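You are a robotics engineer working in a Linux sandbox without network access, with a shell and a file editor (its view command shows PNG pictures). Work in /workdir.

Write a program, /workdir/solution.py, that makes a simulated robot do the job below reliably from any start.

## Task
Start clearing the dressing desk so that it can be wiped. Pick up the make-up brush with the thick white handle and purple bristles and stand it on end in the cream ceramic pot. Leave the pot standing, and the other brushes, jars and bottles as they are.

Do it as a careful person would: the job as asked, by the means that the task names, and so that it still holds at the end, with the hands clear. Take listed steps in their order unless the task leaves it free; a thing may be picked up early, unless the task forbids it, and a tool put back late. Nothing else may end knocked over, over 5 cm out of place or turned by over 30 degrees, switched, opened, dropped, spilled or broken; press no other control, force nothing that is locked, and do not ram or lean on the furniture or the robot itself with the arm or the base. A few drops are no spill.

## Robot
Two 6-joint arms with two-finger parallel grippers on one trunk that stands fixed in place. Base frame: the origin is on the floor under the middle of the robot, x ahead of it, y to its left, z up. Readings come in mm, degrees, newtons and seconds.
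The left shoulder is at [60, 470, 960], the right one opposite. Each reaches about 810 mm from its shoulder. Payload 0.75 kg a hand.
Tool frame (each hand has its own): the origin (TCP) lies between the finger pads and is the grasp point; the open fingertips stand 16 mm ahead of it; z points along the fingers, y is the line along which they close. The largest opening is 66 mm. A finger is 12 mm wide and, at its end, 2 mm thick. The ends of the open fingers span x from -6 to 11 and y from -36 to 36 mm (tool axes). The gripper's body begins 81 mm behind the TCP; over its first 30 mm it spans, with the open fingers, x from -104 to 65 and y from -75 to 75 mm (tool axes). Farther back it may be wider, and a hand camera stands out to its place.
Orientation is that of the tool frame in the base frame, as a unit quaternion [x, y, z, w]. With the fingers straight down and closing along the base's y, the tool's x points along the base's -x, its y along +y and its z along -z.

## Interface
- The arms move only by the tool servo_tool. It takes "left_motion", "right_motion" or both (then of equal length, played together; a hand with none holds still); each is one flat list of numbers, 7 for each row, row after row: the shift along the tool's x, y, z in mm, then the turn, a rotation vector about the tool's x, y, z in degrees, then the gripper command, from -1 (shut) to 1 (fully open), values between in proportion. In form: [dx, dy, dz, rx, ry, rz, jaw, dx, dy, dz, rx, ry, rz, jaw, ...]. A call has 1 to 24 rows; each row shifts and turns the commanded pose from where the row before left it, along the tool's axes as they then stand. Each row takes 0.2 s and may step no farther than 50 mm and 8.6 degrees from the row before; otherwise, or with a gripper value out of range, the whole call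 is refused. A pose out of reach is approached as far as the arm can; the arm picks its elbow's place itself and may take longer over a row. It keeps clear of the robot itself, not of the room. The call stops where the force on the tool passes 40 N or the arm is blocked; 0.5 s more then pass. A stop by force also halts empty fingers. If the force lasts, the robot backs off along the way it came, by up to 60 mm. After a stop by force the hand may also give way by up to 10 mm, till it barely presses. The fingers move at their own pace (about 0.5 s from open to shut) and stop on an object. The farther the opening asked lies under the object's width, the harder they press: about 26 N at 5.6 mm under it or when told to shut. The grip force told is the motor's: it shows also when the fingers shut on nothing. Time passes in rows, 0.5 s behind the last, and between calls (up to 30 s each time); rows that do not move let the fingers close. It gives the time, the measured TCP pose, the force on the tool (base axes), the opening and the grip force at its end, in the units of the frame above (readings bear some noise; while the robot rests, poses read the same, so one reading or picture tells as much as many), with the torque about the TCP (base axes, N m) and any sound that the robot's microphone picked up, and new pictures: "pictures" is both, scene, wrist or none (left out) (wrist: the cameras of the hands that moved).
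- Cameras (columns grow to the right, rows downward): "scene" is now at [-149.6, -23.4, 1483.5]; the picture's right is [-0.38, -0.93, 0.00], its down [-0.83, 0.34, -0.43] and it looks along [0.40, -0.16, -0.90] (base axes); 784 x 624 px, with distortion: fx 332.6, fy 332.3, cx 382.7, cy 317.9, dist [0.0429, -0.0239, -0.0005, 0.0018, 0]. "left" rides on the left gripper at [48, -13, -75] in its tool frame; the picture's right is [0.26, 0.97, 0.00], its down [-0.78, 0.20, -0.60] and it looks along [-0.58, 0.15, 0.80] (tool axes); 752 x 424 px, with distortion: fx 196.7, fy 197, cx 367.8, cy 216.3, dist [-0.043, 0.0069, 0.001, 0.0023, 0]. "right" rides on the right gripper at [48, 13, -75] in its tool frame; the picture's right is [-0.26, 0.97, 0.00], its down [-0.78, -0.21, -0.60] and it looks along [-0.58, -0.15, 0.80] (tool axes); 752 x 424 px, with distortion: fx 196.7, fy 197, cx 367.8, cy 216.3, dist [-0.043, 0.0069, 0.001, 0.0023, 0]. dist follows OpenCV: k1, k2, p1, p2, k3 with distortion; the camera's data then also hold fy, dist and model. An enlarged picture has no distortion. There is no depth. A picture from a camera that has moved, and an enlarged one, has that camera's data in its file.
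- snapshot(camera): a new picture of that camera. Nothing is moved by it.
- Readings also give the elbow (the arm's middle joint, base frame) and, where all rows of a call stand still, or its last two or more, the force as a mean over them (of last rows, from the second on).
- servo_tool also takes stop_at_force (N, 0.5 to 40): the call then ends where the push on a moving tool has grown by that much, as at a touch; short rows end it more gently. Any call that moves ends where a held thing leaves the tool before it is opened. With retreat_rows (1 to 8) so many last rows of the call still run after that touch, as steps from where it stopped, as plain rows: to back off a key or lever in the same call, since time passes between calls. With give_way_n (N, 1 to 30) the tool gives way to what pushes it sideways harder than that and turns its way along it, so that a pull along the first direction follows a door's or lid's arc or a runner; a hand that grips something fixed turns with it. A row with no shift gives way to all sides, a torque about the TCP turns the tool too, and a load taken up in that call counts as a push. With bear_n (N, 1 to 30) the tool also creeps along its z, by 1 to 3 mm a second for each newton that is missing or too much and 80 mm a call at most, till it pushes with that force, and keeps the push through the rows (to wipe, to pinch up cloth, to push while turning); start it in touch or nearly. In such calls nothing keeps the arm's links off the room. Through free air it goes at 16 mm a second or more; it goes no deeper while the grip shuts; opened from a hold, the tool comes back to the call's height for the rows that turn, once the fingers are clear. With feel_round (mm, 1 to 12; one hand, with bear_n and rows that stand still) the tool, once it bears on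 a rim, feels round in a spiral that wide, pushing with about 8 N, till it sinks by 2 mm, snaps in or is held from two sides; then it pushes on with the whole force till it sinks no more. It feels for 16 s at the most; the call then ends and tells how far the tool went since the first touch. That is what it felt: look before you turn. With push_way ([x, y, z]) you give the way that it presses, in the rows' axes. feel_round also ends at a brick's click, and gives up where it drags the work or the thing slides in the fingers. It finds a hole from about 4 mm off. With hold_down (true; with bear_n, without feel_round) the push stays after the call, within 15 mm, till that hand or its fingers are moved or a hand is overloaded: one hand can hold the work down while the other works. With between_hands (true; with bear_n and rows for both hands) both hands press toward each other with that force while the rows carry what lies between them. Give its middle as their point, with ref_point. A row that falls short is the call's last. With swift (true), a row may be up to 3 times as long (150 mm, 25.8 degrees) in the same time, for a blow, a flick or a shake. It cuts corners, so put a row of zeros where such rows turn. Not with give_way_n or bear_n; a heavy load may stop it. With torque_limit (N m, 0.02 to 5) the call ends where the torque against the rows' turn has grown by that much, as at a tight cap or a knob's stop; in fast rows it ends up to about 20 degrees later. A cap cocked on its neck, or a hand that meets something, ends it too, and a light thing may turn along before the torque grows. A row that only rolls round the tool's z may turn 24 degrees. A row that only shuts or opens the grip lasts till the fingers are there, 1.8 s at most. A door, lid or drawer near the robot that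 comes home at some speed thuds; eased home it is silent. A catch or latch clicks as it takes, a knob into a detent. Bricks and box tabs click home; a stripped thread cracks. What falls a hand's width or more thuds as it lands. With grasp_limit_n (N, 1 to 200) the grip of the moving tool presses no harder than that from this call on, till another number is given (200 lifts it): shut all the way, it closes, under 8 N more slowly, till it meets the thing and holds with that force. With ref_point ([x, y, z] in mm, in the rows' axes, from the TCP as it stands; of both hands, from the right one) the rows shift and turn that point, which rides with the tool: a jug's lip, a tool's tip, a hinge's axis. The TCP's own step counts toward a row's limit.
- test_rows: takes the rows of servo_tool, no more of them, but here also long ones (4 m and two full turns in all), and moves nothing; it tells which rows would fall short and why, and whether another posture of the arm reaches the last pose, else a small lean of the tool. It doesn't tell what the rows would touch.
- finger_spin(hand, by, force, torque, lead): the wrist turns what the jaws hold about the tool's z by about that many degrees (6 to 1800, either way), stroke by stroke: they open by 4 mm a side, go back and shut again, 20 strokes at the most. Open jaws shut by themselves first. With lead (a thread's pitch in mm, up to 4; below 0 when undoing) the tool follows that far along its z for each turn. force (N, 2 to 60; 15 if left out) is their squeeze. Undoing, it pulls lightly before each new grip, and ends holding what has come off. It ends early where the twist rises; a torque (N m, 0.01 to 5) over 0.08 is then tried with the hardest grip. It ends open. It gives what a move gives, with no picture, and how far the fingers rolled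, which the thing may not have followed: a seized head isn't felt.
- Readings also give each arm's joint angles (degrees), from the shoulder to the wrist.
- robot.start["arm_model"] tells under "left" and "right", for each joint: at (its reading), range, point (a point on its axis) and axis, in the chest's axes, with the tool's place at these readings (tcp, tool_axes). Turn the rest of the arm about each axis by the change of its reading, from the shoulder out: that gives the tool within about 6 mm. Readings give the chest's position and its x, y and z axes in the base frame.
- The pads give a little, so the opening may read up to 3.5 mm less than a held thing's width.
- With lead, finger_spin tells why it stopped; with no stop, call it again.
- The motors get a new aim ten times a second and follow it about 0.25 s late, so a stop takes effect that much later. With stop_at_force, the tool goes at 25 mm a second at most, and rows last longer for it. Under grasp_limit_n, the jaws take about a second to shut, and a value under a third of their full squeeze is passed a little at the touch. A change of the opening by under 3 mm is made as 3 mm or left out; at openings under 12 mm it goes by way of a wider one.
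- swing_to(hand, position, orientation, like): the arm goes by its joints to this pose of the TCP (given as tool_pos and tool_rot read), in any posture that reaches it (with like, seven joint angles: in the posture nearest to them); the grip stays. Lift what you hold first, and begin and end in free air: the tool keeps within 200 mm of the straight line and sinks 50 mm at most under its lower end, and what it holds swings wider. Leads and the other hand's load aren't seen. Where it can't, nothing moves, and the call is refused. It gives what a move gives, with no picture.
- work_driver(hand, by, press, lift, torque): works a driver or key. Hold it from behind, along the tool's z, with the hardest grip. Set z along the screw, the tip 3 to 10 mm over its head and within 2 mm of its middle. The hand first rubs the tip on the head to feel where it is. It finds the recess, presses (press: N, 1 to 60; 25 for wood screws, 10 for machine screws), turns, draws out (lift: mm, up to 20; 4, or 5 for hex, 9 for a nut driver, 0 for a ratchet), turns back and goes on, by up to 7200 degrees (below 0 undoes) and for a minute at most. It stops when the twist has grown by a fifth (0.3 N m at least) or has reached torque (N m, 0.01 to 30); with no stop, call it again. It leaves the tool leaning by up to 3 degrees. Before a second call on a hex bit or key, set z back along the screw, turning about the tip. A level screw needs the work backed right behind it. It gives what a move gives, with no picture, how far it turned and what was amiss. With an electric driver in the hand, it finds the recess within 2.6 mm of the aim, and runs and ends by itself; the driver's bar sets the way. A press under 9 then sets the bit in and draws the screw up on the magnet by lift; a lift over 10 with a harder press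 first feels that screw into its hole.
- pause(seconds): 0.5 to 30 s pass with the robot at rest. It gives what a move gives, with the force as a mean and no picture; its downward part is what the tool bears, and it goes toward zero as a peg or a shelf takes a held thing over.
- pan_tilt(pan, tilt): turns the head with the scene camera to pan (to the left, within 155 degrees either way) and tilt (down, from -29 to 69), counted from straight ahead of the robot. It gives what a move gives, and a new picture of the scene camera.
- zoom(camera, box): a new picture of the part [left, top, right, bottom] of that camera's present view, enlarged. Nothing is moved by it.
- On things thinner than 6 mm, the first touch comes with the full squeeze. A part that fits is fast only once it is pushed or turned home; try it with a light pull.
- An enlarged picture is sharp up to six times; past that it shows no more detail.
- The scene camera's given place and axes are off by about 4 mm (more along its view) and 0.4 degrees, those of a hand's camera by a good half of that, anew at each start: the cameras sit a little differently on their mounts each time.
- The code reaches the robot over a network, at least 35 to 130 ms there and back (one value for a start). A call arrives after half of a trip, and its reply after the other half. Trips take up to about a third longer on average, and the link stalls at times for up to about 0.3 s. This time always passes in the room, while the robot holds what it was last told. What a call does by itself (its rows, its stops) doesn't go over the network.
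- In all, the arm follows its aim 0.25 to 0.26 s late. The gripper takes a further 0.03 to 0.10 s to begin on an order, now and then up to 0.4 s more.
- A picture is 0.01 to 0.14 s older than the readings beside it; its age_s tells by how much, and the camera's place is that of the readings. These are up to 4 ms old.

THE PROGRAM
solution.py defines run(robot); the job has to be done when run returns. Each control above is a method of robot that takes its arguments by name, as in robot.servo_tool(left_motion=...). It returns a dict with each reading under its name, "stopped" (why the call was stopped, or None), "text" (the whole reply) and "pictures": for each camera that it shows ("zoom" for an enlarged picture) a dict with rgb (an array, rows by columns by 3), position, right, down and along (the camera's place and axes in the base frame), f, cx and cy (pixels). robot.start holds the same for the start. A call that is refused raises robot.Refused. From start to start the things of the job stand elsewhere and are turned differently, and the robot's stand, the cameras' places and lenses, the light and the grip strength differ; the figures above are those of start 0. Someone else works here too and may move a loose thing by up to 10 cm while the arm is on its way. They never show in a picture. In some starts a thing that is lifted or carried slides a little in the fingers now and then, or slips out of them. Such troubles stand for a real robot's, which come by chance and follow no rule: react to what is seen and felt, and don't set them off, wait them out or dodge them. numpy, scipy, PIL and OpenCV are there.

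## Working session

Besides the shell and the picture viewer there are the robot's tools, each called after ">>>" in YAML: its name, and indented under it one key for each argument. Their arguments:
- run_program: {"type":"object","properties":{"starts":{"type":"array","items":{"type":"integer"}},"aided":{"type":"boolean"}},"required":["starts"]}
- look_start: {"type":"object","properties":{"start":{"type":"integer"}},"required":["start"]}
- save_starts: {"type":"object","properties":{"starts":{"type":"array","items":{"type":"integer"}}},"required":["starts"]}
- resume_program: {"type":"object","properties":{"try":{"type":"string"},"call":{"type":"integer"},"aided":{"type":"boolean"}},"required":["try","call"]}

Start 0 reads:
time: 0.0
left_tool_pos: [346.4, 71.1, 1030.2]
left_tool_rot: [0.0, 1.0, 0.005, -0.004]
left_force: [0.0, 0.3, -0.3]
left_torque: [0.05, -0.01, 0.04]
left_gripper_width: 66.0
left_finger_force: 0.0
left_joint angles: [54.3, 28.6, 0.0, 54.6, 0.1, 97.5, 54.2]
left_elbow: [174.2, 311.2, 1195.1]
right_tool_pos: [260.8, -127.7, 1078.8]
right_tool_rot: [0.0, 1.0, -0.005, -0.003]
right_force: [1.0, -1.1, 0.3]
right_torque: [0.03, -0.01, 0.01]
right_gripper_width: 66.0
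right_finger_force: 0.1
right_joint angles: [59.6, 8.0, 0.0, 76.3, 0.0, 96.4, 59.6]
right_elbow: [110.9, -382.9, 1249.0]
chest position: [-0.3, -0.1, 960.0]
chest axes: [[1.0, 0.0, 0.0], [0.0, 1.0, 0.0], [0.0, 0.0, 1.0]]
head pan, tilt: [-22.2, 64.4]
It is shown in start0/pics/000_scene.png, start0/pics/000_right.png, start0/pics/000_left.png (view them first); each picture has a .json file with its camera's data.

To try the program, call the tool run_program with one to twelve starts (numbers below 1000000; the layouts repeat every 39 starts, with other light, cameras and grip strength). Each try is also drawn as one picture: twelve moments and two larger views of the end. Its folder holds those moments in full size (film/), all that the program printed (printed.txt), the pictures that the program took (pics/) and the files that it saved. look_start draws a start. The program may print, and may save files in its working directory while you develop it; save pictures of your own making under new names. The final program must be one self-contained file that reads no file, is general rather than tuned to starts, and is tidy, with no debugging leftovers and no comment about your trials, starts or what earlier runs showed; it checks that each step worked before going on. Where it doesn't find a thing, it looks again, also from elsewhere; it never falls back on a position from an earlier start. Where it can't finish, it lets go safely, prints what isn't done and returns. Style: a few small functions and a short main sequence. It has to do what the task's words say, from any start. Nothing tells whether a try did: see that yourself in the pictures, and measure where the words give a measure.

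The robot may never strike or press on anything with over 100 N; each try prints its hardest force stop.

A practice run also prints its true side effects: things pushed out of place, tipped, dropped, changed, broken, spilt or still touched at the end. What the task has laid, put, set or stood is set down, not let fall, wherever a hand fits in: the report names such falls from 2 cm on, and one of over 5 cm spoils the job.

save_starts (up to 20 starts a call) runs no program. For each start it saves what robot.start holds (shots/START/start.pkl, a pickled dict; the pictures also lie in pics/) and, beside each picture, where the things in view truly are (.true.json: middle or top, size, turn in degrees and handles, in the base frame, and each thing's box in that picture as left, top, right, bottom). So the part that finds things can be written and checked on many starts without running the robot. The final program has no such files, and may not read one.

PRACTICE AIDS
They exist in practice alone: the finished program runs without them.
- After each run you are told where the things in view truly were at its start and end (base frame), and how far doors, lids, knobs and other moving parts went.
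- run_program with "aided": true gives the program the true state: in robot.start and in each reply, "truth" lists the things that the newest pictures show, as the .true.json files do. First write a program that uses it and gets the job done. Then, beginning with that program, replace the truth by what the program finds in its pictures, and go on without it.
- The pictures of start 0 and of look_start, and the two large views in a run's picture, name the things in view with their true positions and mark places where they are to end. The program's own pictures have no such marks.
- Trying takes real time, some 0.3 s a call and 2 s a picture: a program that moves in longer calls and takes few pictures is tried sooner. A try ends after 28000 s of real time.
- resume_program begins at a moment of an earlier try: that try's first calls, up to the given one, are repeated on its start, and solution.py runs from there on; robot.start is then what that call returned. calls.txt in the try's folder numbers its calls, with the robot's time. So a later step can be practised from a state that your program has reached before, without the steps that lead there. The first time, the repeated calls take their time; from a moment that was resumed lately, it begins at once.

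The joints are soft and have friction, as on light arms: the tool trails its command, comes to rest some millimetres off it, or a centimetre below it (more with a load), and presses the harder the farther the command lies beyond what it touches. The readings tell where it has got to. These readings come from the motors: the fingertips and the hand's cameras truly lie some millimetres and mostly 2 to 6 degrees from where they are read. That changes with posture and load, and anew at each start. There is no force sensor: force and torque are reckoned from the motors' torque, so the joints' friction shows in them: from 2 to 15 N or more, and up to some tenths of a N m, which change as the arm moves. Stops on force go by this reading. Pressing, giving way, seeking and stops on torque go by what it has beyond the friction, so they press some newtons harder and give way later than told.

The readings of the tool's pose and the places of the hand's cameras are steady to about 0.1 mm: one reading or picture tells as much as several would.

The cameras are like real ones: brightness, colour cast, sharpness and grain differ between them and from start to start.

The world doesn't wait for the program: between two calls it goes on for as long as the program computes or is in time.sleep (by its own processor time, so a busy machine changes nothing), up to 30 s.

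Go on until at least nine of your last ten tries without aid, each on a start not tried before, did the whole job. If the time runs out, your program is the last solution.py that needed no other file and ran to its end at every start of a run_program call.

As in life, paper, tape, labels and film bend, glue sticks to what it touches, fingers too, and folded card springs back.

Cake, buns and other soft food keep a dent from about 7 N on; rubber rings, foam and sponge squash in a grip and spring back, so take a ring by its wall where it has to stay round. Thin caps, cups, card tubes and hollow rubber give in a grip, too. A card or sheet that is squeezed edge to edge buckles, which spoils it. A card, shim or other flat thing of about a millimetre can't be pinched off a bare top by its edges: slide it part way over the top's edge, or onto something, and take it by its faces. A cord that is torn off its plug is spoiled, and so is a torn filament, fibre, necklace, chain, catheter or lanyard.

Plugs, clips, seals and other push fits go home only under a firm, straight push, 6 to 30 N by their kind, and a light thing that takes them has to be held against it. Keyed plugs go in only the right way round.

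```bash
cd /workdir; ls -laR . | head -50; for f in start0/pics/*.json; do echo $f; cat $f; echo; done; nproc; free -g; python3 -c "import cv2, scipy, numpy; print(cv2.__version__, scipy.__version__, numpy.__version__)"; pip list 2>/dev/null
```

```text
.:
total 16
drwxr-xr-x  4 agent agent 4096 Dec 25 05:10 .
drwxr-xr-x 22 root  root  4096 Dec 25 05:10 ..
drwxr-xr-x  2 agent agent 4096 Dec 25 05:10 pics
drwxr-xr-x  3 agent agent 4096 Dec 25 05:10 start0

./pics:
total 8
drwxr-xr-x 2 agent agent 4096 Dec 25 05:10 .
drwxr-xr-x 4 agent agent 4096 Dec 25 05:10 ..

./start0:
total 12
drwxr-xr-x 3 agent agent 4096 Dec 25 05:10 .
drwxr-xr-x 4 agent agent 4096 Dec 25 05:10 ..
drwxr-xr-x 2 agent agent 4096 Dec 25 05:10 pics

./start0/pics:
total 1496
drwxr-xr-x 2 agent agent   4096 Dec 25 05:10 .
drwxr-xr-x 3 agent agent   4096 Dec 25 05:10 ..
-rw-r--r-- 1 agent agent    271 Jan  1  1970 000_left.json
-rw-r--r-- 1 agent agent 423889 Jan  1  1970 000_left.png
-rw-r--r-- 1 agent agent    274 Jan  1  1970 000_right.json
-rw-r--r-- 1 agent agent 365096 Jan  1  1970 000_right.png
-rw-r--r-- 1 agent agent    273 Jan  1  1970 000_scene.json
-rw-r--r-- 1 agent agent 713330 Jan  1  1970 000_scene.png
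start0/pics/000_left.json
{"position": [300.2, 57.4, 1105.1], "right": [-0.2553, 0.9668, 0.0123], "down": [0.7814, 0.1987, 0.5915], "along": [0.5694, 0.1606, -0.8062], "f": 196.7, "cx": 367.8, "cy": 216.3, "fy": 197.0, "dist": [-0.043, 0.0069, 0.001, 0.0023, 0], "model": "radial", "age_s": 0.055}
start0/pics/000_right.json
{"position": [213.8, -115.2, 1154.3], "right": [0.2559, 0.9666, -0.0122], "down": [0.779, -0.1987, 0.5947], "along": [0.5725, -0.1617, -0.8038], "f": 196.7, "cx": 367.8, "cy": 216.3, "fy": 197.0, "dist": [-0.043, 0.0069, 0.001, 0.0023, 0], "model": "radial", "age_s": 0.053}
start0/pics/000_scene.json
{"position": [-149.6, -23.4, 1483.5], "right": [-0.3782, -0.9257, 0.0], "down": [-0.8349, 0.3411, -0.432], "along": [0.4, -0.1634, -0.9019], "f": 332.6, "cx": 382.7, "cy": 317.9, "fy": 332.3, "dist": [0.0429, -0.0239, -0.0005, 0.0018, 0], "model": "radial", "age_s": 0.029}
2
               total        used        free      shared  buff/cache   available
Mem:               3           0           3           0           0           3
Swap:              0           0           0
4.12.0 1.16.1 2.3.5
```

View /workdir/start0/pics/000_scene.png

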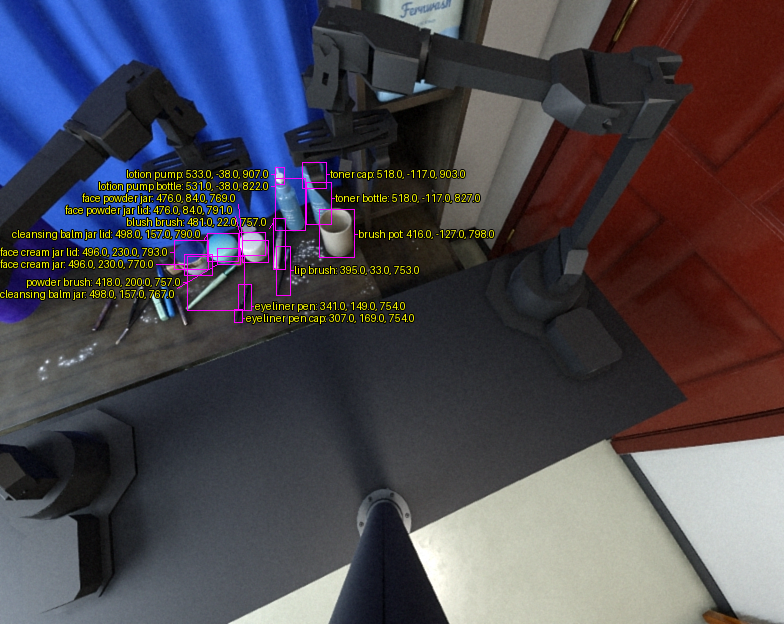

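View /workdir/start0/pics/000_right.png

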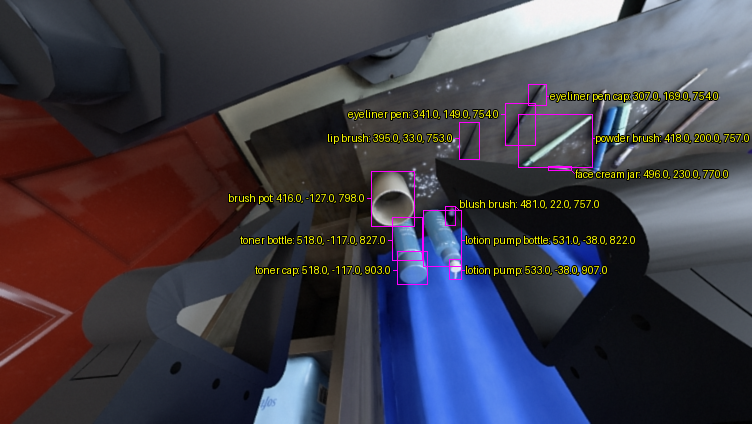

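View /workdir/start0/pics/000_left.png

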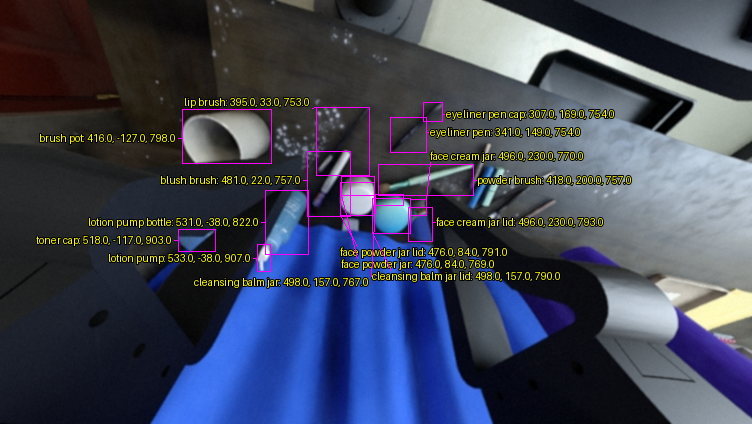

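>>> save_starts:
  starts: [0,1,2,3,4,5,6,7,8,9,10,11,12,13,14,15,16,17,18,19]

```text
shots/0: start.pkl, pics/000_scene.true.json, pics/000_right.true.json, pics/000_left.true.json
shots/1: start.pkl, pics/000_scene.true.json, pics/000_right.true.json, pics/000_left.true.json
shots/2: start.pkl, pics/000_scene.true.json, pics/000_right.true.json, pics/000_left.true.json
shots/3: start.pkl, pics/000_scene.true.json, pics/000_right.true.json, pics/000_left.true.json
shots/4: start.pkl, pics/000_scene.true.json, pics/000_right.true.json, pics/000_left.true.json
shots/5: start.pkl, pics/000_scene.true.json, pics/000_right.true.json, pics/000_left.true.json
shots/6: start.pkl, pics/000_scene.true.json, pics/000_right.true.json, pics/000_left.true.json
shots/7: start.pkl, pics/000_scene.true.json, pics/000_right.true.json, pics/000_left.true.json
shots/8: start.pkl, pics/000_scene.true.json, pics/000_right.true.json, pics/000_left.true.json
shots/9: start.pkl, pics/000_scene.true.json, pics/000_right.true.json, pics/000_left.true.json
shots/10: start.pkl, pics/000_scene.true.json, pics/000_right.true.json, pics/000_left.true.json
shots/11: start.pkl, pics/000_scene.true.json, pics/000_right.true.json, pics/000_left.true.json
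shots/12: start.pkl, pics/000_scene.true.json, pics/000_right.true.json, pics/000_left.true.json
shots/13: start.pkl, pics/000_scene.true.json, pics/000_right.true.json, pics/000_left.true.json
shots/14: start.pkl, pics/000_scene.true.json, pics/000_right.true.json, pics/000_left.true.json
shots/15: start.pkl, pics/000_scene.true.json, pics/000_right.true.json, pics/000_left.true.json
shots/16: start.pkl, pics/000_scene.true.json, pics/000_right.true.json, pics/000_left.true.json
shots/17: start.pkl, pics/000_scene.true.json, pics/000_right.true.json, pics/000_left.true.json
shots/18: start.pkl, pics/000_scene.true.json, pics/000_right.true.json, pics/000_left.true.json
shots/19: start.pkl, pics/000_scene.true.json, pics/000_right.true.json, pics/000_left.true.json
```

```bash
cd /workdir; ls shots/0 shots/0/pics; cat shots/0/pics/000_scene.true.json; python3 -c "
import pickle
d=pickle.load(open('shots/0/start.pkl','rb'))
for k,v in d.items():
    if k=='pictures':
        for c,p in v.items():
            print(c,{a:(b.shape if hasattr(b,'shape') and b.ndim==3 else b) for a,b in p.items()})
    else: print(k,':',v)
"
```

```text
shots/0:
pics
start.pkl

shots/0/pics:
000_left.json
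000_left.png
000_left.true.json
000_right.json
000_right.png
000_right.true.json
000_scene.json
000_scene.png
000_scene.true.json
{"time_s": 0.0, "things": [{"name": "blush brush", "centre": [481.0, 22.0, 757.0], "size": [16.0, 22.0, 161.0], "yaw": 160.0, "tilt": 89, "foot_top_z": [748.0, 766.0], "box": [273, 218, 285, 269]}, {"name": "brush pot", "centre": [416.0, -127.0, 798.0], "size": [80.0, 78.0, 95.0], "yaw": 135.0, "tilt": 0, "foot_top_z": [750.0, 845.0], "box": [319, 209, 354, 257]}, {"name": "lotion pump", "centre": [533.0, -38.0, 907.0], "handles": [[531.0, -38.0, 915.0]], "moves": "slides", "axis": [0.0, 0.0, -1.0], "now": -0.0, "shut_open": [0.0, 9.0], "box": [275, 167, 284, 184]}, {"name": "face powder jar lid", "centre": [476.0, 84.0, 791.0], "size": [61.0, 61.0, 18.0], "yaw": -100.0, "tilt": 0, "foot_top_z": [782.0, 800.0], "box": [239, 232, 265, 255]}, {"name": "toner cap", "centre": [518.0, -117.0, 903.0], "size": [51.0, 51.0, 37.0], "yaw": -90.0, "tilt": 0, "foot_top_z": [885.0, 922.0], "box": [302, 162, 326, 188]}, {"name": "eyeliner pen", "centre": [341.0, 149.0, 754.0], "size": [8.0, 8.0, 99.0], "yaw": -34.0, "tilt": 90, "foot_top_z": [750.0, 758.0], "box": [238, 284, 251, 310]}, {"name": "lip brush", "centre": [395.0, 33.0, 753.0], "size": [7.0, 7.0, 150.0], "yaw": 153.0, "tilt": 89, "foot_top_z": [749.0, 758.0], "box": [276, 246, 290, 295]}, {"name": "face powder jar", "centre": [476.0, 84.0, 769.0], "size": [62.0, 62.0, 39.0], "yaw": -100.0, "tilt": 0, "foot_top_z": [750.0, 789.0], "box": [242, 240, 268, 262]}, {"name": "eyeliner pen cap", "centre": [307.0, 169.0, 754.0], "size": [8.0, 8.0, 31.0], "yaw": -30.0, "tilt": 90, "foot_top_z": [750.0, 758.0], "box": [234, 309, 242, 322]}, {"name": "cleansing balm jar lid", "centre": [498.0, 157.0, 790.0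], "size": [74.0, 74.0, 24.0], "yaw": -90.0, "tilt": 0, "foot_top_z": [778.0, 802.0], "box": [207, 233, 238, 261]}, {"name": "powder brush", "centre": [418.0, 200.0, 757.0], "size": [21.0, 21.0, 182.0], "yaw": 120.0, "tilt": 87, "foot_top_z": [742.0, 771.0], "box": [187, 256, 244, 310]}, {"name": "lotion pump bottle", "centre": [531.0, -38.0, 822.0], "size": [50.0, 50.0, 144.0], "yaw": -90.0, "tilt": 0, "foot_top_z": [750.0, 894.0], "box": [275, 178, 305, 230]}, {"name": "cleansing balm jar", "centre": [498.0, 157.0, 767.0], "size": [64.0, 64.0, 35.0], "yaw": -90.0, "tilt": 0, "foot_top_z": [750.0, 785.0], "box": [217, 248, 240, 264]}, {"name": "face cream jar lid", "centre": [496.0, 230.0, 793.0], "size": [73.0, 73.0, 18.0], "yaw": -70.0, "tilt": 0, "foot_top_z": [784.0, 802.0], "box": [174, 240, 208, 269]}, {"name": "toner bottle", "centre": [518.0, -117.0, 827.0], "size": [49.0, 49.0, 154.0], "yaw": -90.0, "tilt": 0, "foot_top_z": [750.0, 904.0], "box": [306, 182, 331, 224]}, {"name": "face cream jar", "centre": [496.0, 230.0, 770.0], "size": [70.0, 70.0, 41.0], "yaw": -70.0, "tilt": 0, "foot_top_z": [750.0, 791.0], "box": [184, 254, 212, 275]}]}stopped : None
text : time: 0.0
left_tool_pos: [346.4, 71.1, 1030.2]
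left_tool_rot: [0.0, 1.0, 0.005, -0.004]
left_force: [0.0, 0.3, -0.3]
left_torque: [0.05, -0.01, 0.04]
left_gripper_width: 66.0
left_finger_force: 0.0
left_joint angles: [54.3, 28.6, 0.0, 54.6, 0.1, 97.5, 54.2]
left_elbow: [174.2, 311.2, 1195.1]
right_tool_pos: [260.8, -127.7, 1078.8]
right_tool_rot: [0.0, 1.0, -0.005, -0.003]
right_force: [1.0, -1.1, 0.3]
right_torque: [0.03, -0.01, 0.01]
right_gripper_width: 66.0
right_finger_force: 0.1
right_joint angles: [59.6, 8.0, 0.0, 76.3, 0.0, 96.4, 59.6]
right_elbow: [110.9, -382.9, 1249.0]
chest position: [-0.3, -0.1, 960.0]
chest axes: [[1.0, 0.0, 0.0], [0.0, 1.0, 0.0], [0.0, 0.0, 1.0]]
head pan, tilt: [-22.2, 64.4]
time : 0.0
left_tool_pos : [346.4, 71.1, 1030.2]
left_tool_rot : [0.0, 1.0, 0.005, -0.004]
left_force : [0.0, 0.3, -0.3]
left_torque : [0.05, -0.01, 0.04]
left_gripper_width : 66.0
left_finger_force : 0.0
left_joint angles : [54.3, 28.6, 0.0, 54.6, 0.1, 97.5, 54.2]
left_elbow : [174.2, 311.2, 1195.1]
right_tool_pos : [260.8, -127.7, 1078.8]
right_tool_rot : [0.0, 1.0, -0.005, -0.003]
right_force : [1.0, -1.1, 0.3]
right_torque : [0.03, -0.01, 0.01]
right_gripper_width : 66.0
right_finger_force : 0.1
right_joint angles : [59.6, 8.0, 0.0, 76.3, 0.0, 96.4, 59.6]
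right_elbow : [110.9, -382.9, 1249.0]
chest position : [-0.3, -0.1, 960.0]
chest axes : [[1.0, 0.0, 0.0], [0.0, 1.0, 0.0], [0.0, 0.0, 1.0]]
head pan, tilt : [-22.2, 64.4]
scene {'position': array([-149.6,  -23.4, 1483.5]), 'right': array([-0.3782, -0.9257,  0.    ]), 'down': array([-0.8349,  0.3411, -0.432 ]), 'along': array([ 0.4   , -0.1634, -0.9019]), 'f': 332.6, 'cx': 382.7, 'cy': 317.9, 'fy': 332.3, 'dist': array([ 0.0429, -0.0239, -0.0005,  0.0018,  0.    ]), 'model': 'radial', 'age_s': 0.029, 'rgb': (624, 784, 3)}
right {'position': array([ 213.8, -115.2, 1154.3]), 'right': array([ 0.2559,  0.9666, -0.0122]), 'down': array([ 0.779 , -0.1987,  0.5947]), 'along': array([ 0.5725, -0.1617, -0.8038]), 'f': 196.7, 'cx': 367.8, 'cy': 216.3, 'fy': 197.0, 'dist': array([-0.043 ,  0.0069,  0.001 ,  0.0023,  0.    ]), 'model': 'radial', 'age_s': 0.053, 'rgb': (424, 752, 3)}
left {'position': array([ 300.2,   57.4, 1105.1]), 'right': array([-0.2553,  0.9668,  0.0123]), 'down': array([0.7814, 0.1987, 0.5915]), 'along': array([ 0.5694,  0.1606, -0.8062]), 'f': 196.7, 'cx': 367.8, 'cy': 216.3, 'fy': 197.0, 'dist': array([-0.043 ,  0.0069,  0.001 ,  0.0023,  0.    ]), 'model': 'radial', 'age_s': 0.055, 'rgb': (424, 752, 3)}
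arm_model : {'left': {'at': [54.28, 28.64, 0.0, 54.62, 0.07, 97.54, 54.2], 'range': [[-175.0, 175.0], [-104.0, 70.0], [0.0, 0.0], [2.0, 178.0], [-175.0, 175.0], [-105.0, 126.0], [-175.0, 175.0]], 'point': [[60.0, 470.0, -48.1], [60.0, 470.0, 0.0], [60.0, 470.0, 0.0], [174.5, 310.9, 234.8], [290.4, 149.6, 258.3], [348.4, 69.0, 270.0], [347.5, 70.1, 165.3]], 'axis': [[0.0, 0.0, -1.0], [0.8118, 0.5839, 0.0], [0.0, 0.0, 0.0], [0.8118, 0.5839, 0.0], [-0.5799, 0.8062, -0.1174], [0.8119, 0.5838, -0.0012], [0.0091, -0.0106, 0.9999]], 'slides': [False, False, False, False, False, False, False], 'tcp': [346.7, 71.1, 70.3], 'tool_axes': [[-1.0, 0.0006, 0.0083], [0.0006, 0.9999, 0.0106], [-0.0083, 0.0106, -0.9999]]}, 'right': {'at': [59.63, 8.01, 0.0, 76.29, -0.04, 96.37, 59.57], 'range': [[-175.0, 175.0], [-104.0, 70.0], [0.0, 0.0], [2.0, 178.0], [-175.0, 175.0], [-105.0, 126.0], [-175.0, 175.0]], 'point': [[60.0, -470.0, -48.0], [60.0, -470.0, 0.0], [60.0, -470.0, 0.0], [111.0, -383.0, 288.8], [211.6, -211.3, 308.6], [261.9, -125.5, 318.5], [261.3, -126.6, 213.8]], 'axis': [[0.0, 0.0, 1.0], [-0.8628, 0.5055, 0.0], [0.0, 0.0, 0.0], [-0.8628, 0.5055, 0.0], [0.503, 0.8586, 0.0992], [-0.8628, 0.5056, -0.0007], [-0.0054, -0.0106, -0.9999]], 'slides': [False, False, False, False, False, False, False], 'tcp': [260.9, -127.6, 118.8], 'tool_axes': [[-1.0, -0.0003, 0.0046], [-0.0003, 0.9999, -0.0106], [-0.0046, -0.0106, -0.9999]]}}
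```

>>> save_starts:
  starts: [20,21,22,23,24,25,26,27,28,29,30,31,32,33,34,35,36,37,38]

```text
shots/20: start.pkl, pics/000_scene.true.json, pics/000_right.true.json, pics/000_left.true.json
shots/21: start.pkl, pics/000_scene.true.json, pics/000_right.true.json, pics/000_left.true.json
shots/22: start.pkl, pics/000_scene.true.json, pics/000_right.true.json, pics/000_left.true.json
shots/23: start.pkl, pics/000_scene.true.json, pics/000_right.true.json, pics/000_left.true.json
shots/24: start.pkl, pics/000_scene.true.json, pics/000_right.true.json, pics/000_left.true.json
shots/25: start.pkl, pics/000_scene.true.json, pics/000_right.true.json, pics/000_left.true.json
shots/26: start.pkl, pics/000_scene.true.json, pics/000_right.true.json, pics/000_left.true.json
shots/27: start.pkl, pics/000_scene.true.json, pics/000_right.true.json, pics/000_left.true.json
shots/28: start.pkl, pics/000_scene.true.json, pics/000_right.true.json, pics/000_left.true.json
shots/29: start.pkl, pics/000_scene.true.json, pics/000_right.true.json, pics/000_left.true.json
shots/30: start.pkl, pics/000_scene.true.json, pics/000_right.true.json, pics/000_left.true.json
shots/31: start.pkl, pics/000_scene.true.json, pics/000_right.true.json, pics/000_left.true.json
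shots/32: start.pkl, pics/000_scene.true.json, pics/000_right.true.json, pics/000_left.true.json
shots/33: start.pkl, pics/000_scene.true.json, pics/000_right.true.json, pics/000_left.true.json
shots/34: start.pkl, pics/000_scene.true.json, pics/000_right.true.json, pics/000_left.true.json
shots/35: start.pkl, pics/000_scene.true.json, pics/000_right.true.json, pics/000_left.true.json
shots/36: start.pkl, pics/000_scene.true.json, pics/000_right.true.json, pics/000_left.true.json
shots/37: start.pkl, pics/000_scene.true.json, pics/000_right.true.json, pics/000_left.true.json
shots/38: start.pkl, pics/000_scene.true.json, pics/000_right.true.json, pics/000_left.true.json
```

```bash
cd /workdir; cat > lib.py <<'E'
import pickle, json, numpy as np, cv2
def load(s):
    d=pickle.load(open(f'shots/{s}/start.pkl','rb'))
    T={}
    for c in ['scene','left','right']:
        for t in json.load(open(f'shots/{s}/pics/000_{c}.true.json'))['things']:
            T.setdefault(t['name'],dict(t)).setdefault('boxes',{})[c]=t['box']
    return d,T
E
python3 -c "
from lib import *
for s in range(20):
    d,T=load(s)
    b=T.get('blush brush');p=T.get('brush pot')
    print(s,d['left_tool_pos'],d['right_tool_pos'],d['head pan, tilt'],d['chest position'],d['pictures']['scene']['position'])
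    print('   ',{k:b[k] for k in ['centre','size','yaw','tilt','foot_top_z']} if b else None, {k:p[k] for k in ['centre','size','foot_top_z']} if p else None)
"
```

```text
Traceback (most recent call last):
  File "<string>", line 4, in <module>
    d,T=load(s)
        ~~~~^^^
  File "/workdir/lib.py", line 7, in load
    T.setdefault(t['name'],dict(t)).setdefault('boxes',{})[c]=t['box']
                                                              ~^^^^^^^
KeyError: 'box'
```

```bash
cd /workdir; sed -i "s/=t\['box'\]/=t.get('box')/" lib.py
python3 -c "
from lib import *
for s in range(39):
    d,T=load(s)
    b=T.get('blush brush');p=T.get('brush pot')
    print(s,d['left_tool_pos'],d['right_tool_pos'],d['head pan, tilt'],d['chest position'],d['pictures']['scene']['position'])
    print('   ',{k:b.get(k) for k in ['centre','size','yaw','tilt','foot_top_z']} if b else None, {k:p.get(k) for k in ['centre','size','foot_top_z']} if p else None)
"
```

```text
0 [346.4, 71.1, 1030.2] [260.8, -127.7, 1078.8] [-22.2, 64.4] [-0.3, -0.1, 960.0] [-149.6  -23.4 1483.5]
    {'centre': [481.0, 22.0, 757.0], 'size': [16.0, 22.0, 161.0], 'yaw': 160.0, 'tilt': 89, 'foot_top_z': [748.0, 766.0]} {'centre': [416.0, -127.0, 798.0], 'size': [80.0, 78.0, 95.0], 'foot_top_z': [750.0, 845.0]}
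1 [354.2, 17.6, 1028.9] [321.5, -268.2, 1130.2] [-2.3, 59.2] [0.0, -0.1, 960.0] [-138.9   -2.7 1489.4]
    {'centre': [431.0, -79.0, 757.0], 'size': [16.0, 22.0, 161.0], 'yaw': 160.0, 'tilt': 89, 'foot_top_z': [748.0, 766.0]} {'centre': [326.0, -193.0, 798.0], 'size': [80.0, 78.0, 95.0], 'foot_top_z': [750.0, 845.0]}
2 [331.6, 124.5, 1056.9] [300.2, -188.9, 1090.8] [-9.2, 59.4] [0.1, -0.0, 960.1] [-139.9  -10.8 1489.2]
    {'centre': [431.0, 21.0, 757.0], 'size': [16.0, 22.0, 161.0], 'yaw': 160.0, 'tilt': 89, 'foot_top_z': [748.0, 766.0]} {'centre': [258.0, -97.0, 798.0], 'size': [80.0, 78.0, 95.0], 'foot_top_z': [750.0, 845.0]}
3 [279.4, 76.3, 1054.3] [276.1, -222.3, 1162.1] [7.0, 47.0] [-0.1, -0.1, 960.0] [-127.     9.8 1505.4]
    {'centre': [481.0, -29.0, 757.0], 'size': [16.0, 22.0, 161.0], 'yaw': 160.0, 'tilt': 89, 'foot_top_z': [748.0, 766.0]} {'centre': [272.0, -132.0, 798.0], 'size': [80.0, 78.0, 95.0], 'foot_top_z': [750.0, 845.0]}
4 [340.4, 99.2, 1030.3] [362.5, -209.1, 1031.4] [6.0, 57.8] [0.1, -0.0, 960.0] [-137.6    7.3 1491.1]
    {'centre': [531.0, 22.0, 757.0], 'size': [16.0, 22.0, 161.0], 'yaw': 160.0, 'tilt': 89, 'foot_top_z': [748.0, 766.0]} {'centre': [338.0, -126.0, 798.0], 'size': [80.0, 78.0, 95.0], 'foot_top_z': [750.0, 845.0]}
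5 [344.8, 80.5, 1030.0] [294.1, -198.4, 1121.6] [-17.7, 54.2] [-0.0, -0.1, 960.1] [-136.9  -22.4 1495.6]
    {'centre': [531.0, -29.0, 757.0], 'size': [16.0, 22.0, 161.0], 'yaw': 160.0, 'tilt': 89, 'foot_top_z': [748.0, 766.0]} {'centre': [316.0, -162.0, 798.0], 'size': [80.0, 78.0, 95.0], 'foot_top_z': [750.0, 845.0]}
6 [338.7, 104.3, 1030.4] [308.9, -172.7, 1031.7] [6.6, 56.0] [0.1, 0.0, 959.9] [-135.7    8.2 1493.3]
    {'centre': [481.0, 21.0, 757.0], 'size': [16.0, 22.0, 161.0], 'yaw': 160.0, 'tilt': 89, 'foot_top_z': [748.0, 766.0]} {'centre': [307.0, -112.0, 798.0], 'size': [80.0, 78.0, 95.0], 'foot_top_z': [750.0, 845.0]}
7 [347.1, 70.8, 1029.8] [351.8, -226.9, 1051.8] [-7.5, 49.3] [0.1, 0.2, 959.8] [-129.2  -10.2 1502.2]
    {'centre': [481.0, -28.0, 757.0], 'size': [16.0, 22.0, 161.0], 'yaw': 160.0, 'tilt': 89, 'foot_top_z': [748.0, 766.0]} {'centre': [296.0, -126.0, 798.0], 'size': [80.0, 78.0, 95.0], 'foot_top_z': [750.0, 845.0]}
8 [352.7, 32.5, 1028.8] [334.5, -250.7, 1058.4] [-23.4, 62.8] [-0.1, -0.0, 960.0] [-148.3  -25.4 1485.3]
    {'centre': [481.0, -29.0, 757.0], 'size': [16.0, 22.0, 161.0], 'yaw': 160.0, 'tilt': 89, 'foot_top_z': [748.0, 766.0]} {'centre': [285.0, -144.0, 798.0], 'size': [80.0, 78.0, 95.0], 'foot_top_z': [750.0, 845.0]}
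9 [390.9, 617.5, 1027.9] [369.0, -291.4, 1109.8] [-28.7, 56.3] [0.0, 0.1, 960.1] [-144.3  -34.3 1493. ]
    {'centre': [481.0, -79.0, 757.0], 'size': [16.0, 22.0, 161.0], 'yaw': 160.0, 'tilt': 89, 'foot_top_z': [748.0, 766.0]} {'centre': [305.0, -188.0, 798.0], 'size': [80.0, 78.0, 95.0], 'foot_top_z': [750.0, 845.0]}
10 [352.0, 44.1, 1029.5] [307.9, -175.4, 1085.3] [-5.1, 60.9] [0.0, 0.3, 959.9] [-141.1   -5.9 1487.4]
    {'centre': [481.0, -29.0, 757.0], 'size': [16.0, 22.0, 161.0], 'yaw': 160.0, 'tilt': 89, 'foot_top_z': [748.0, 766.0]} {'centre': [337.0, -141.0, 798.0], 'size': [80.0, 78.0, 95.0], 'foot_top_z': [750.0, 845.0]}
11 [348.2, 67.5, 1030.0] [334.4, -251.5, 1065.5] [3.7, 53.6] [0.0, 0.2, 960.1] [-132.9    4.8 1496.4]
    {'centre': [481.0, -29.0, 757.0], 'size': [16.0, 22.0, 161.0], 'yaw': 160.0, 'tilt': 89, 'foot_top_z': [748.0, 766.0]} {'centre': [376.0, -175.0, 798.0], 'size': [80.0, 78.0, 95.0], 'foot_top_z': [750.0, 845.0]}
12 [397.8, 600.8, 1025.3] [344.7, -344.1, 1063.4] [-21.4, 55.7] [-0.0, 0.1, 960.0] [-139.9  -26.2 1493.7]
    {'centre': [481.0, -78.0, 757.0], 'size': [16.0, 22.0, 161.0], 'yaw': 160.0, 'tilt': 89, 'foot_top_z': [748.0, 766.0]} {'centre': [328.0, -243.0, 798.0], 'size': [80.0, 78.0, 95.0], 'foot_top_z': [750.0, 845.0]}
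13 [285.0, 56.5, 1065.2] [342.1, -329.5, 1116.5] [-24.8, 48.6] [0.1, -0.1, 959.8] [-135.2  -33.2 1503.2]
    {'centre': [531.0, -78.0, 757.0], 'size': [16.0, 22.0, 161.0], 'yaw': 160.0, 'tilt': 89, 'foot_top_z': [748.0, 766.0]} {'centre': [385.0, -209.0, 798.0], 'size': [80.0, 78.0, 95.0], 'foot_top_z': [750.0, 845.0]}
14 [289.8, 16.5, 1065.5] [310.0, -326.2, 1081.7] [-2.4, 45.2] [-0.1, -0.0, 960.1] [-125.    -3.5 1507.9]
    {'centre': [481.0, -78.0, 757.0], 'size': [16.0, 22.0, 161.0], 'yaw': 160.0, 'tilt': 89, 'foot_top_z': [748.0, 766.0]} {'centre': [299.0, -224.0, 798.0], 'size': [80.0, 78.0, 95.0], 'foot_top_z': [750.0, 845.0]}
15 [280.6, 76.0, 1082.4] [382.2, -325.5, 1097.7] [0.4, 57.0] [-0.0, -0.1, 959.9] [-1.3630e+02  5.0000e-01  1.4921e+03]
    {'centre': [531.0, -28.0, 757.0], 'size': [16.0, 22.0, 161.0], 'yaw': 160.0, 'tilt': 89, 'foot_top_z': [748.0, 766.0]} {'centre': [361.0, -183.0, 798.0], 'size': [80.0, 78.0, 95.0], 'foot_top_z': [750.0, 845.0]}
16 [274.0, 95.2, 1059.2] [365.5, -203.2, 1031.2] [-2.2, 48.6] [-0.1, 0.1, 960.2] [-127.9   -2.9 1503.2]
    {'centre': [531.0, -29.0, 757.0], 'size': [16.0, 22.0, 161.0], 'yaw': 160.0, 'tilt': 89, 'foot_top_z': [748.0, 766.0]} {'centre': [317.0, -54.0, 798.0], 'size': [80.0, 78.0, 95.0], 'foot_top_z': [750.0, 845.0]}
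17 [286.8, 46.0, 1092.1] [316.4, -273.2, 1099.7] [-16.6, 48.7] [-0.1, -0.1, 960.1] [-131.3  -22.6 1502.9]
    {'centre': [531.0, -79.0, 757.0], 'size': [16.0, 22.0, 161.0], 'yaw': 160.0, 'tilt': 89, 'foot_top_z': [748.0, 766.0]} {'centre': [386.0, -231.0, 798.0], 'size': [80.0, 78.0, 95.0], 'foot_top_z': [750.0, 845.0]}
18 [289.9, 3.4, 1029.3] [316.4, -274.9, 1134.2] [-22.5, 62.7] [0.0, 0.1, 959.8] [-147.8  -24.6 1485.4]
    {'centre': [481.0, -79.0, 757.0], 'size': [16.0, 22.0, 161.0], 'yaw': 160.0, 'tilt': 89, 'foot_top_z': [748.0, 766.0]} {'centre': [411.0, -223.0, 798.0], 'size': [80.0, 78.0, 95.0], 'foot_top_z': [750.0, 845.0]}
19 [351.6, 45.6, 1029.1] [283.3, -308.1, 1120.9] [-31.3, 59.6] [0.1, -0.0, 960.0] [-149.2  -35.1 1489. ]
    {'centre': [431.0, -79.0, 757.0], 'size': [16.0, 22.0, 161.0], 'yaw': 160.0, 'tilt': 89, 'foot_top_z': [748.0, 766.0]} {'centre': [255.0, -178.0, 798.0], 'size': [80.0, 78.0, 95.0], 'foot_top_z': [750.0, 845.0]}
20 [343.3, 89.5, 1030.6] [318.6, -271.3, 1136.5] [-14.4, 60.8] [-0.1, 0.1, 960.2] [-142.7  -16.5 1487.5]
    {'centre': [481.0, -29.0, 757.0], 'size': [16.0, 22.0, 161.0], 'yaw': 160.0, 'tilt': 89, 'foot_top_z': [748.0, 766.0]} {'centre': [290.0, -167.0, 798.0], 'size': [80.0, 78.0, 95.0], 'foot_top_z': [750.0, 845.0]}
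21 [286.7, 42.3, 1064.4] [282.0, -214.4, 1090.0] [7.3, 44.9] [-0.2, -0.1, 960.1] [-125.3   10.4 1508.4]
    {'centre': [431.0, -29.0, 757.0], 'size': [16.0, 22.0, 161.0], 'yaw': 160.0, 'tilt': 89, 'foot_top_z': [748.0, 766.0]} {'centre': [320.0, -172.0, 798.0], 'size': [80.0, 78.0, 95.0], 'foot_top_z': [750.0, 845.0]}
22 [290.0, -7.2, 1029.2] [272.6, -317.9, 1084.1] [-17.1, 46.6] [0.0, 0.1, 960.0] [-129.7  -23.7 1505.9]
    {'centre': [431.0, -79.0, 757.0], 'size': [16.0, 22.0, 161.0], 'yaw': 160.0, 'tilt': 89, 'foot_top_z': [748.0, 766.0]} {'centre': [355.0, -216.0, 798.0], 'size': [80.0, 78.0, 95.0], 'foot_top_z': [750.0, 845.0]}
23 [289.2, 26.5, 1066.5] [293.5, -198.9, 1127.9] [-2.5, 51.6] [0.1, -0.1, 960.0] [-130.8   -3.4 1499.1]
    {'centre': [481.0, -29.0, 757.0], 'size': [16.0, 22.0, 161.0], 'yaw': 160.0, 'tilt': 89, 'foot_top_z': [748.0, 766.0]} {'centre': [269.0, -143.0, 798.0], 'size': [80.0, 78.0, 95.0], 'foot_top_z': [750.0, 845.0]}
24 [335.3, 113.9, 1030.3] [311.3, -168.7, 1065.7] [15.7, 59.1] [-0.1, -0.1, 959.9] [-141.2   18.4 1489.6]
    {'centre': [431.0, 21.0, 757.0], 'size': [16.0, 22.0, 161.0], 'yaw': 160.0, 'tilt': 89, 'foot_top_z': [748.0, 766.0]} {'centre': [261.0, -96.0, 798.0], 'size': [80.0, 78.0, 95.0], 'foot_top_z': [750.0, 845.0]}
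25 [342.3, 91.0, 1029.8] [287.6, -207.2, 1117.6] [-28.5, 64.4] [-0.0, -0.0, 960.1] [-152.5  -29.5 1483.5]
    {'centre': [431.0, -29.0, 757.0], 'size': [16.0, 22.0, 161.0], 'yaw': 160.0, 'tilt': 89, 'foot_top_z': [748.0, 766.0]} {'centre': [241.0, -127.0, 798.0], 'size': [80.0, 78.0, 95.0], 'foot_top_z': [750.0, 845.0]}
26 [283.0, 65.7, 1066.0] [348.0, -232.4, 1076.5] [-11.3, 42.9] [-0.0, -0.0, 960.0] [-124.8  -16.4 1511.3]
    {'centre': [531.0, -78.0, 757.0], 'size': [16.0, 22.0, 161.0], 'yaw': 160.0, 'tilt': 89, 'foot_top_z': [748.0, 766.0]} {'centre': [468.0, -201.0, 798.0], 'size': [80.0, 78.0, 95.0], 'foot_top_z': [750.0, 845.0]}
27 [345.9, 75.6, 1029.7] [338.9, -245.0, 1106.5] [6.4, 51.0] [0.0, 0.0, 960.0] [-130.6    8.6 1499.9]
    {'centre': [481.0, -29.0, 757.0], 'size': [16.0, 22.0, 161.0], 'yaw': 160.0, 'tilt': 89, 'foot_top_z': [748.0, 766.0]} {'centre': [411.0, -166.0, 798.0], 'size': [80.0, 78.0, 95.0], 'foot_top_z': [750.0, 845.0]}
28 [289.4, 21.5, 1078.6] [272.2, -226.3, 1159.5] [-28.6, 44.5] [0.1, -0.1, 960.0] [-134.5  -39.5 1508.9]
    {'centre': [481.0, -79.0, 757.0], 'size': [16.0, 22.0, 161.0], 'yaw': 160.0, 'tilt': 89, 'foot_top_z': [748.0, 766.0]} {'centre': [369.0, -201.0, 798.0], 'size': [80.0, 78.0, 95.0], 'foot_top_z': [750.0, 845.0]}
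29 [351.7, 42.4, 1028.7] [378.6, -361.5, 1113.3] [-28.9, 49.4] [0.1, 0.1, 960.1] [-138.3  -37.8 1502. ]
    {'centre': [531.0, -78.0, 757.0], 'size': [16.0, 22.0, 161.0], 'yaw': 160.0, 'tilt': 89, 'foot_top_z': [748.0, 766.0]} {'centre': [349.0, -224.0, 798.0], 'size': [80.0, 78.0, 95.0], 'foot_top_z': [750.0, 845.0]}
30 [354.0, 17.3, 1028.8] [282.5, -214.3, 1121.2] [-9.5, 63.2] [0.0, -0.0, 960.1] [-144.4  -10.4 1484.8]
    {'centre': [431.0, -29.0, 757.0], 'size': [16.0, 22.0, 161.0], 'yaw': 160.0, 'tilt': 89, 'foot_top_z': [748.0, 766.0]} {'centre': [285.0, -171.0, 798.0], 'size': [80.0, 78.0, 95.0], 'foot_top_z': [750.0, 845.0]}
31 [283.6, 61.8, 1073.5] [308.3, -173.7, 1096.7] [-1.7, 64.1] [0.1, 0.0, 960.0] [-144.7   -1.9 1483.8]
    {'centre': [431.0, 21.0, 757.0], 'size': [16.0, 22.0, 161.0], 'yaw': 160.0, 'tilt': 89, 'foot_top_z': [748.0, 766.0]} {'centre': [361.0, -124.0, 798.0], 'size': [80.0, 78.0, 95.0], 'foot_top_z': [750.0, 845.0]}
32 [353.2, 28.5, 1029.6] [339.3, -292.9, 1106.5] [-16.8, 50.6] [-0.1, 0.0, 960.1] [-133.   -22.3 1500.3]
    {'centre': [431.0, -78.0, 757.0], 'size': [16.0, 22.0, 161.0], 'yaw': 160.0, 'tilt': 89, 'foot_top_z': [748.0, 766.0]} {'centre': [326.0, -229.0, 798.0], 'size': [80.0, 78.0, 95.0], 'foot_top_z': [750.0, 845.0]}
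33 [346.2, 74.4, 1029.8] [273.0, -226.1, 1142.3] [-5.0, 56.7] [0.1, -0.1, 959.9] [-136.3   -6.2 1492.4]
    {'centre': [431.0, -28.0, 757.0], 'size': [16.0, 22.0, 161.0], 'yaw': 160.0, 'tilt': 89, 'foot_top_z': [748.0, 766.0]} {'centre': [274.0, -145.0, 798.0], 'size': [80.0, 78.0, 95.0], 'foot_top_z': [750.0, 845.0]}
34 [351.2, 46.6, 1029.0] [280.6, -215.8, 1129.8] [-2.4, 59.1] [0.3, 0.0, 960.0] [-138.7   -2.9 1489.6]
    {'centre': [431.0, -28.0, 757.0], 'size': [16.0, 22.0, 161.0], 'yaw': 160.0, 'tilt': 89, 'foot_top_z': [748.0, 766.0]} {'centre': [354.0, -171.0, 798.0], 'size': [80.0, 78.0, 95.0], 'foot_top_z': [750.0, 845.0]}
35 [282.1, 69.7, 1092.7] [320.7, -150.2, 1031.2] [2.6, 58.0] [0.1, 0.0, 959.9] [-137.6    3.2 1490.9]
    {'centre': [531.0, 21.0, 757.0], 'size': [16.0, 22.0, 161.0], 'yaw': 160.0, 'tilt': 89, 'foot_top_z': [748.0, 766.0]} {'centre': [382.0, -84.0, 798.0], 'size': [80.0, 78.0, 95.0], 'foot_top_z': [750.0, 845.0]}
36 [273.1, 98.2, 1057.2] [305.9, -178.5, 1109.7] [6.3, 44.2] [0.1, -0.1, 960.1] [-124.7    9.1 1509.3]
    {'centre': [481.0, 21.0, 757.0], 'size': [16.0, 22.0, 161.0], 'yaw': 160.0, 'tilt': 89, 'foot_top_z': [748.0, 766.0]} {'centre': [397.0, -120.0, 798.0], 'size': [80.0, 78.0, 95.0], 'foot_top_z': [750.0, 845.0]}
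37 [284.9, 55.5, 1091.3] [294.8, -196.9, 1128.7] [-4.7, 41.5] [-0.1, -0.0, 959.8] [-122.4   -6.9 1513.3]
    {'centre': [531.0, -29.0, 757.0], 'size': [16.0, 22.0, 161.0], 'yaw': 160.0, 'tilt': 89, 'foot_top_z': [748.0, 766.0]} {'centre': [353.0, -155.0, 798.0], 'size': [80.0, 78.0, 95.0], 'foot_top_z': [750.0, 845.0]}
38 [289.6, -18.3, 1028.8] [288.8, -303.1, 1108.4] [-4.5, 57.8] [0.0, 0.1, 959.9] [-137.4   -5.5 1491.1]
    {'centre': [431.0, -79.0, 757.0], 'size': [16.0, 22.0, 161.0], 'yaw': 160.0, 'tilt': 89, 'foot_top_z': [748.0, 766.0]} {'centre': [230.0, -224.0, 798.0], 'size': [80.0, 78.0, 95.0], 'foot_top_z': [750.0, 845.0]}
```

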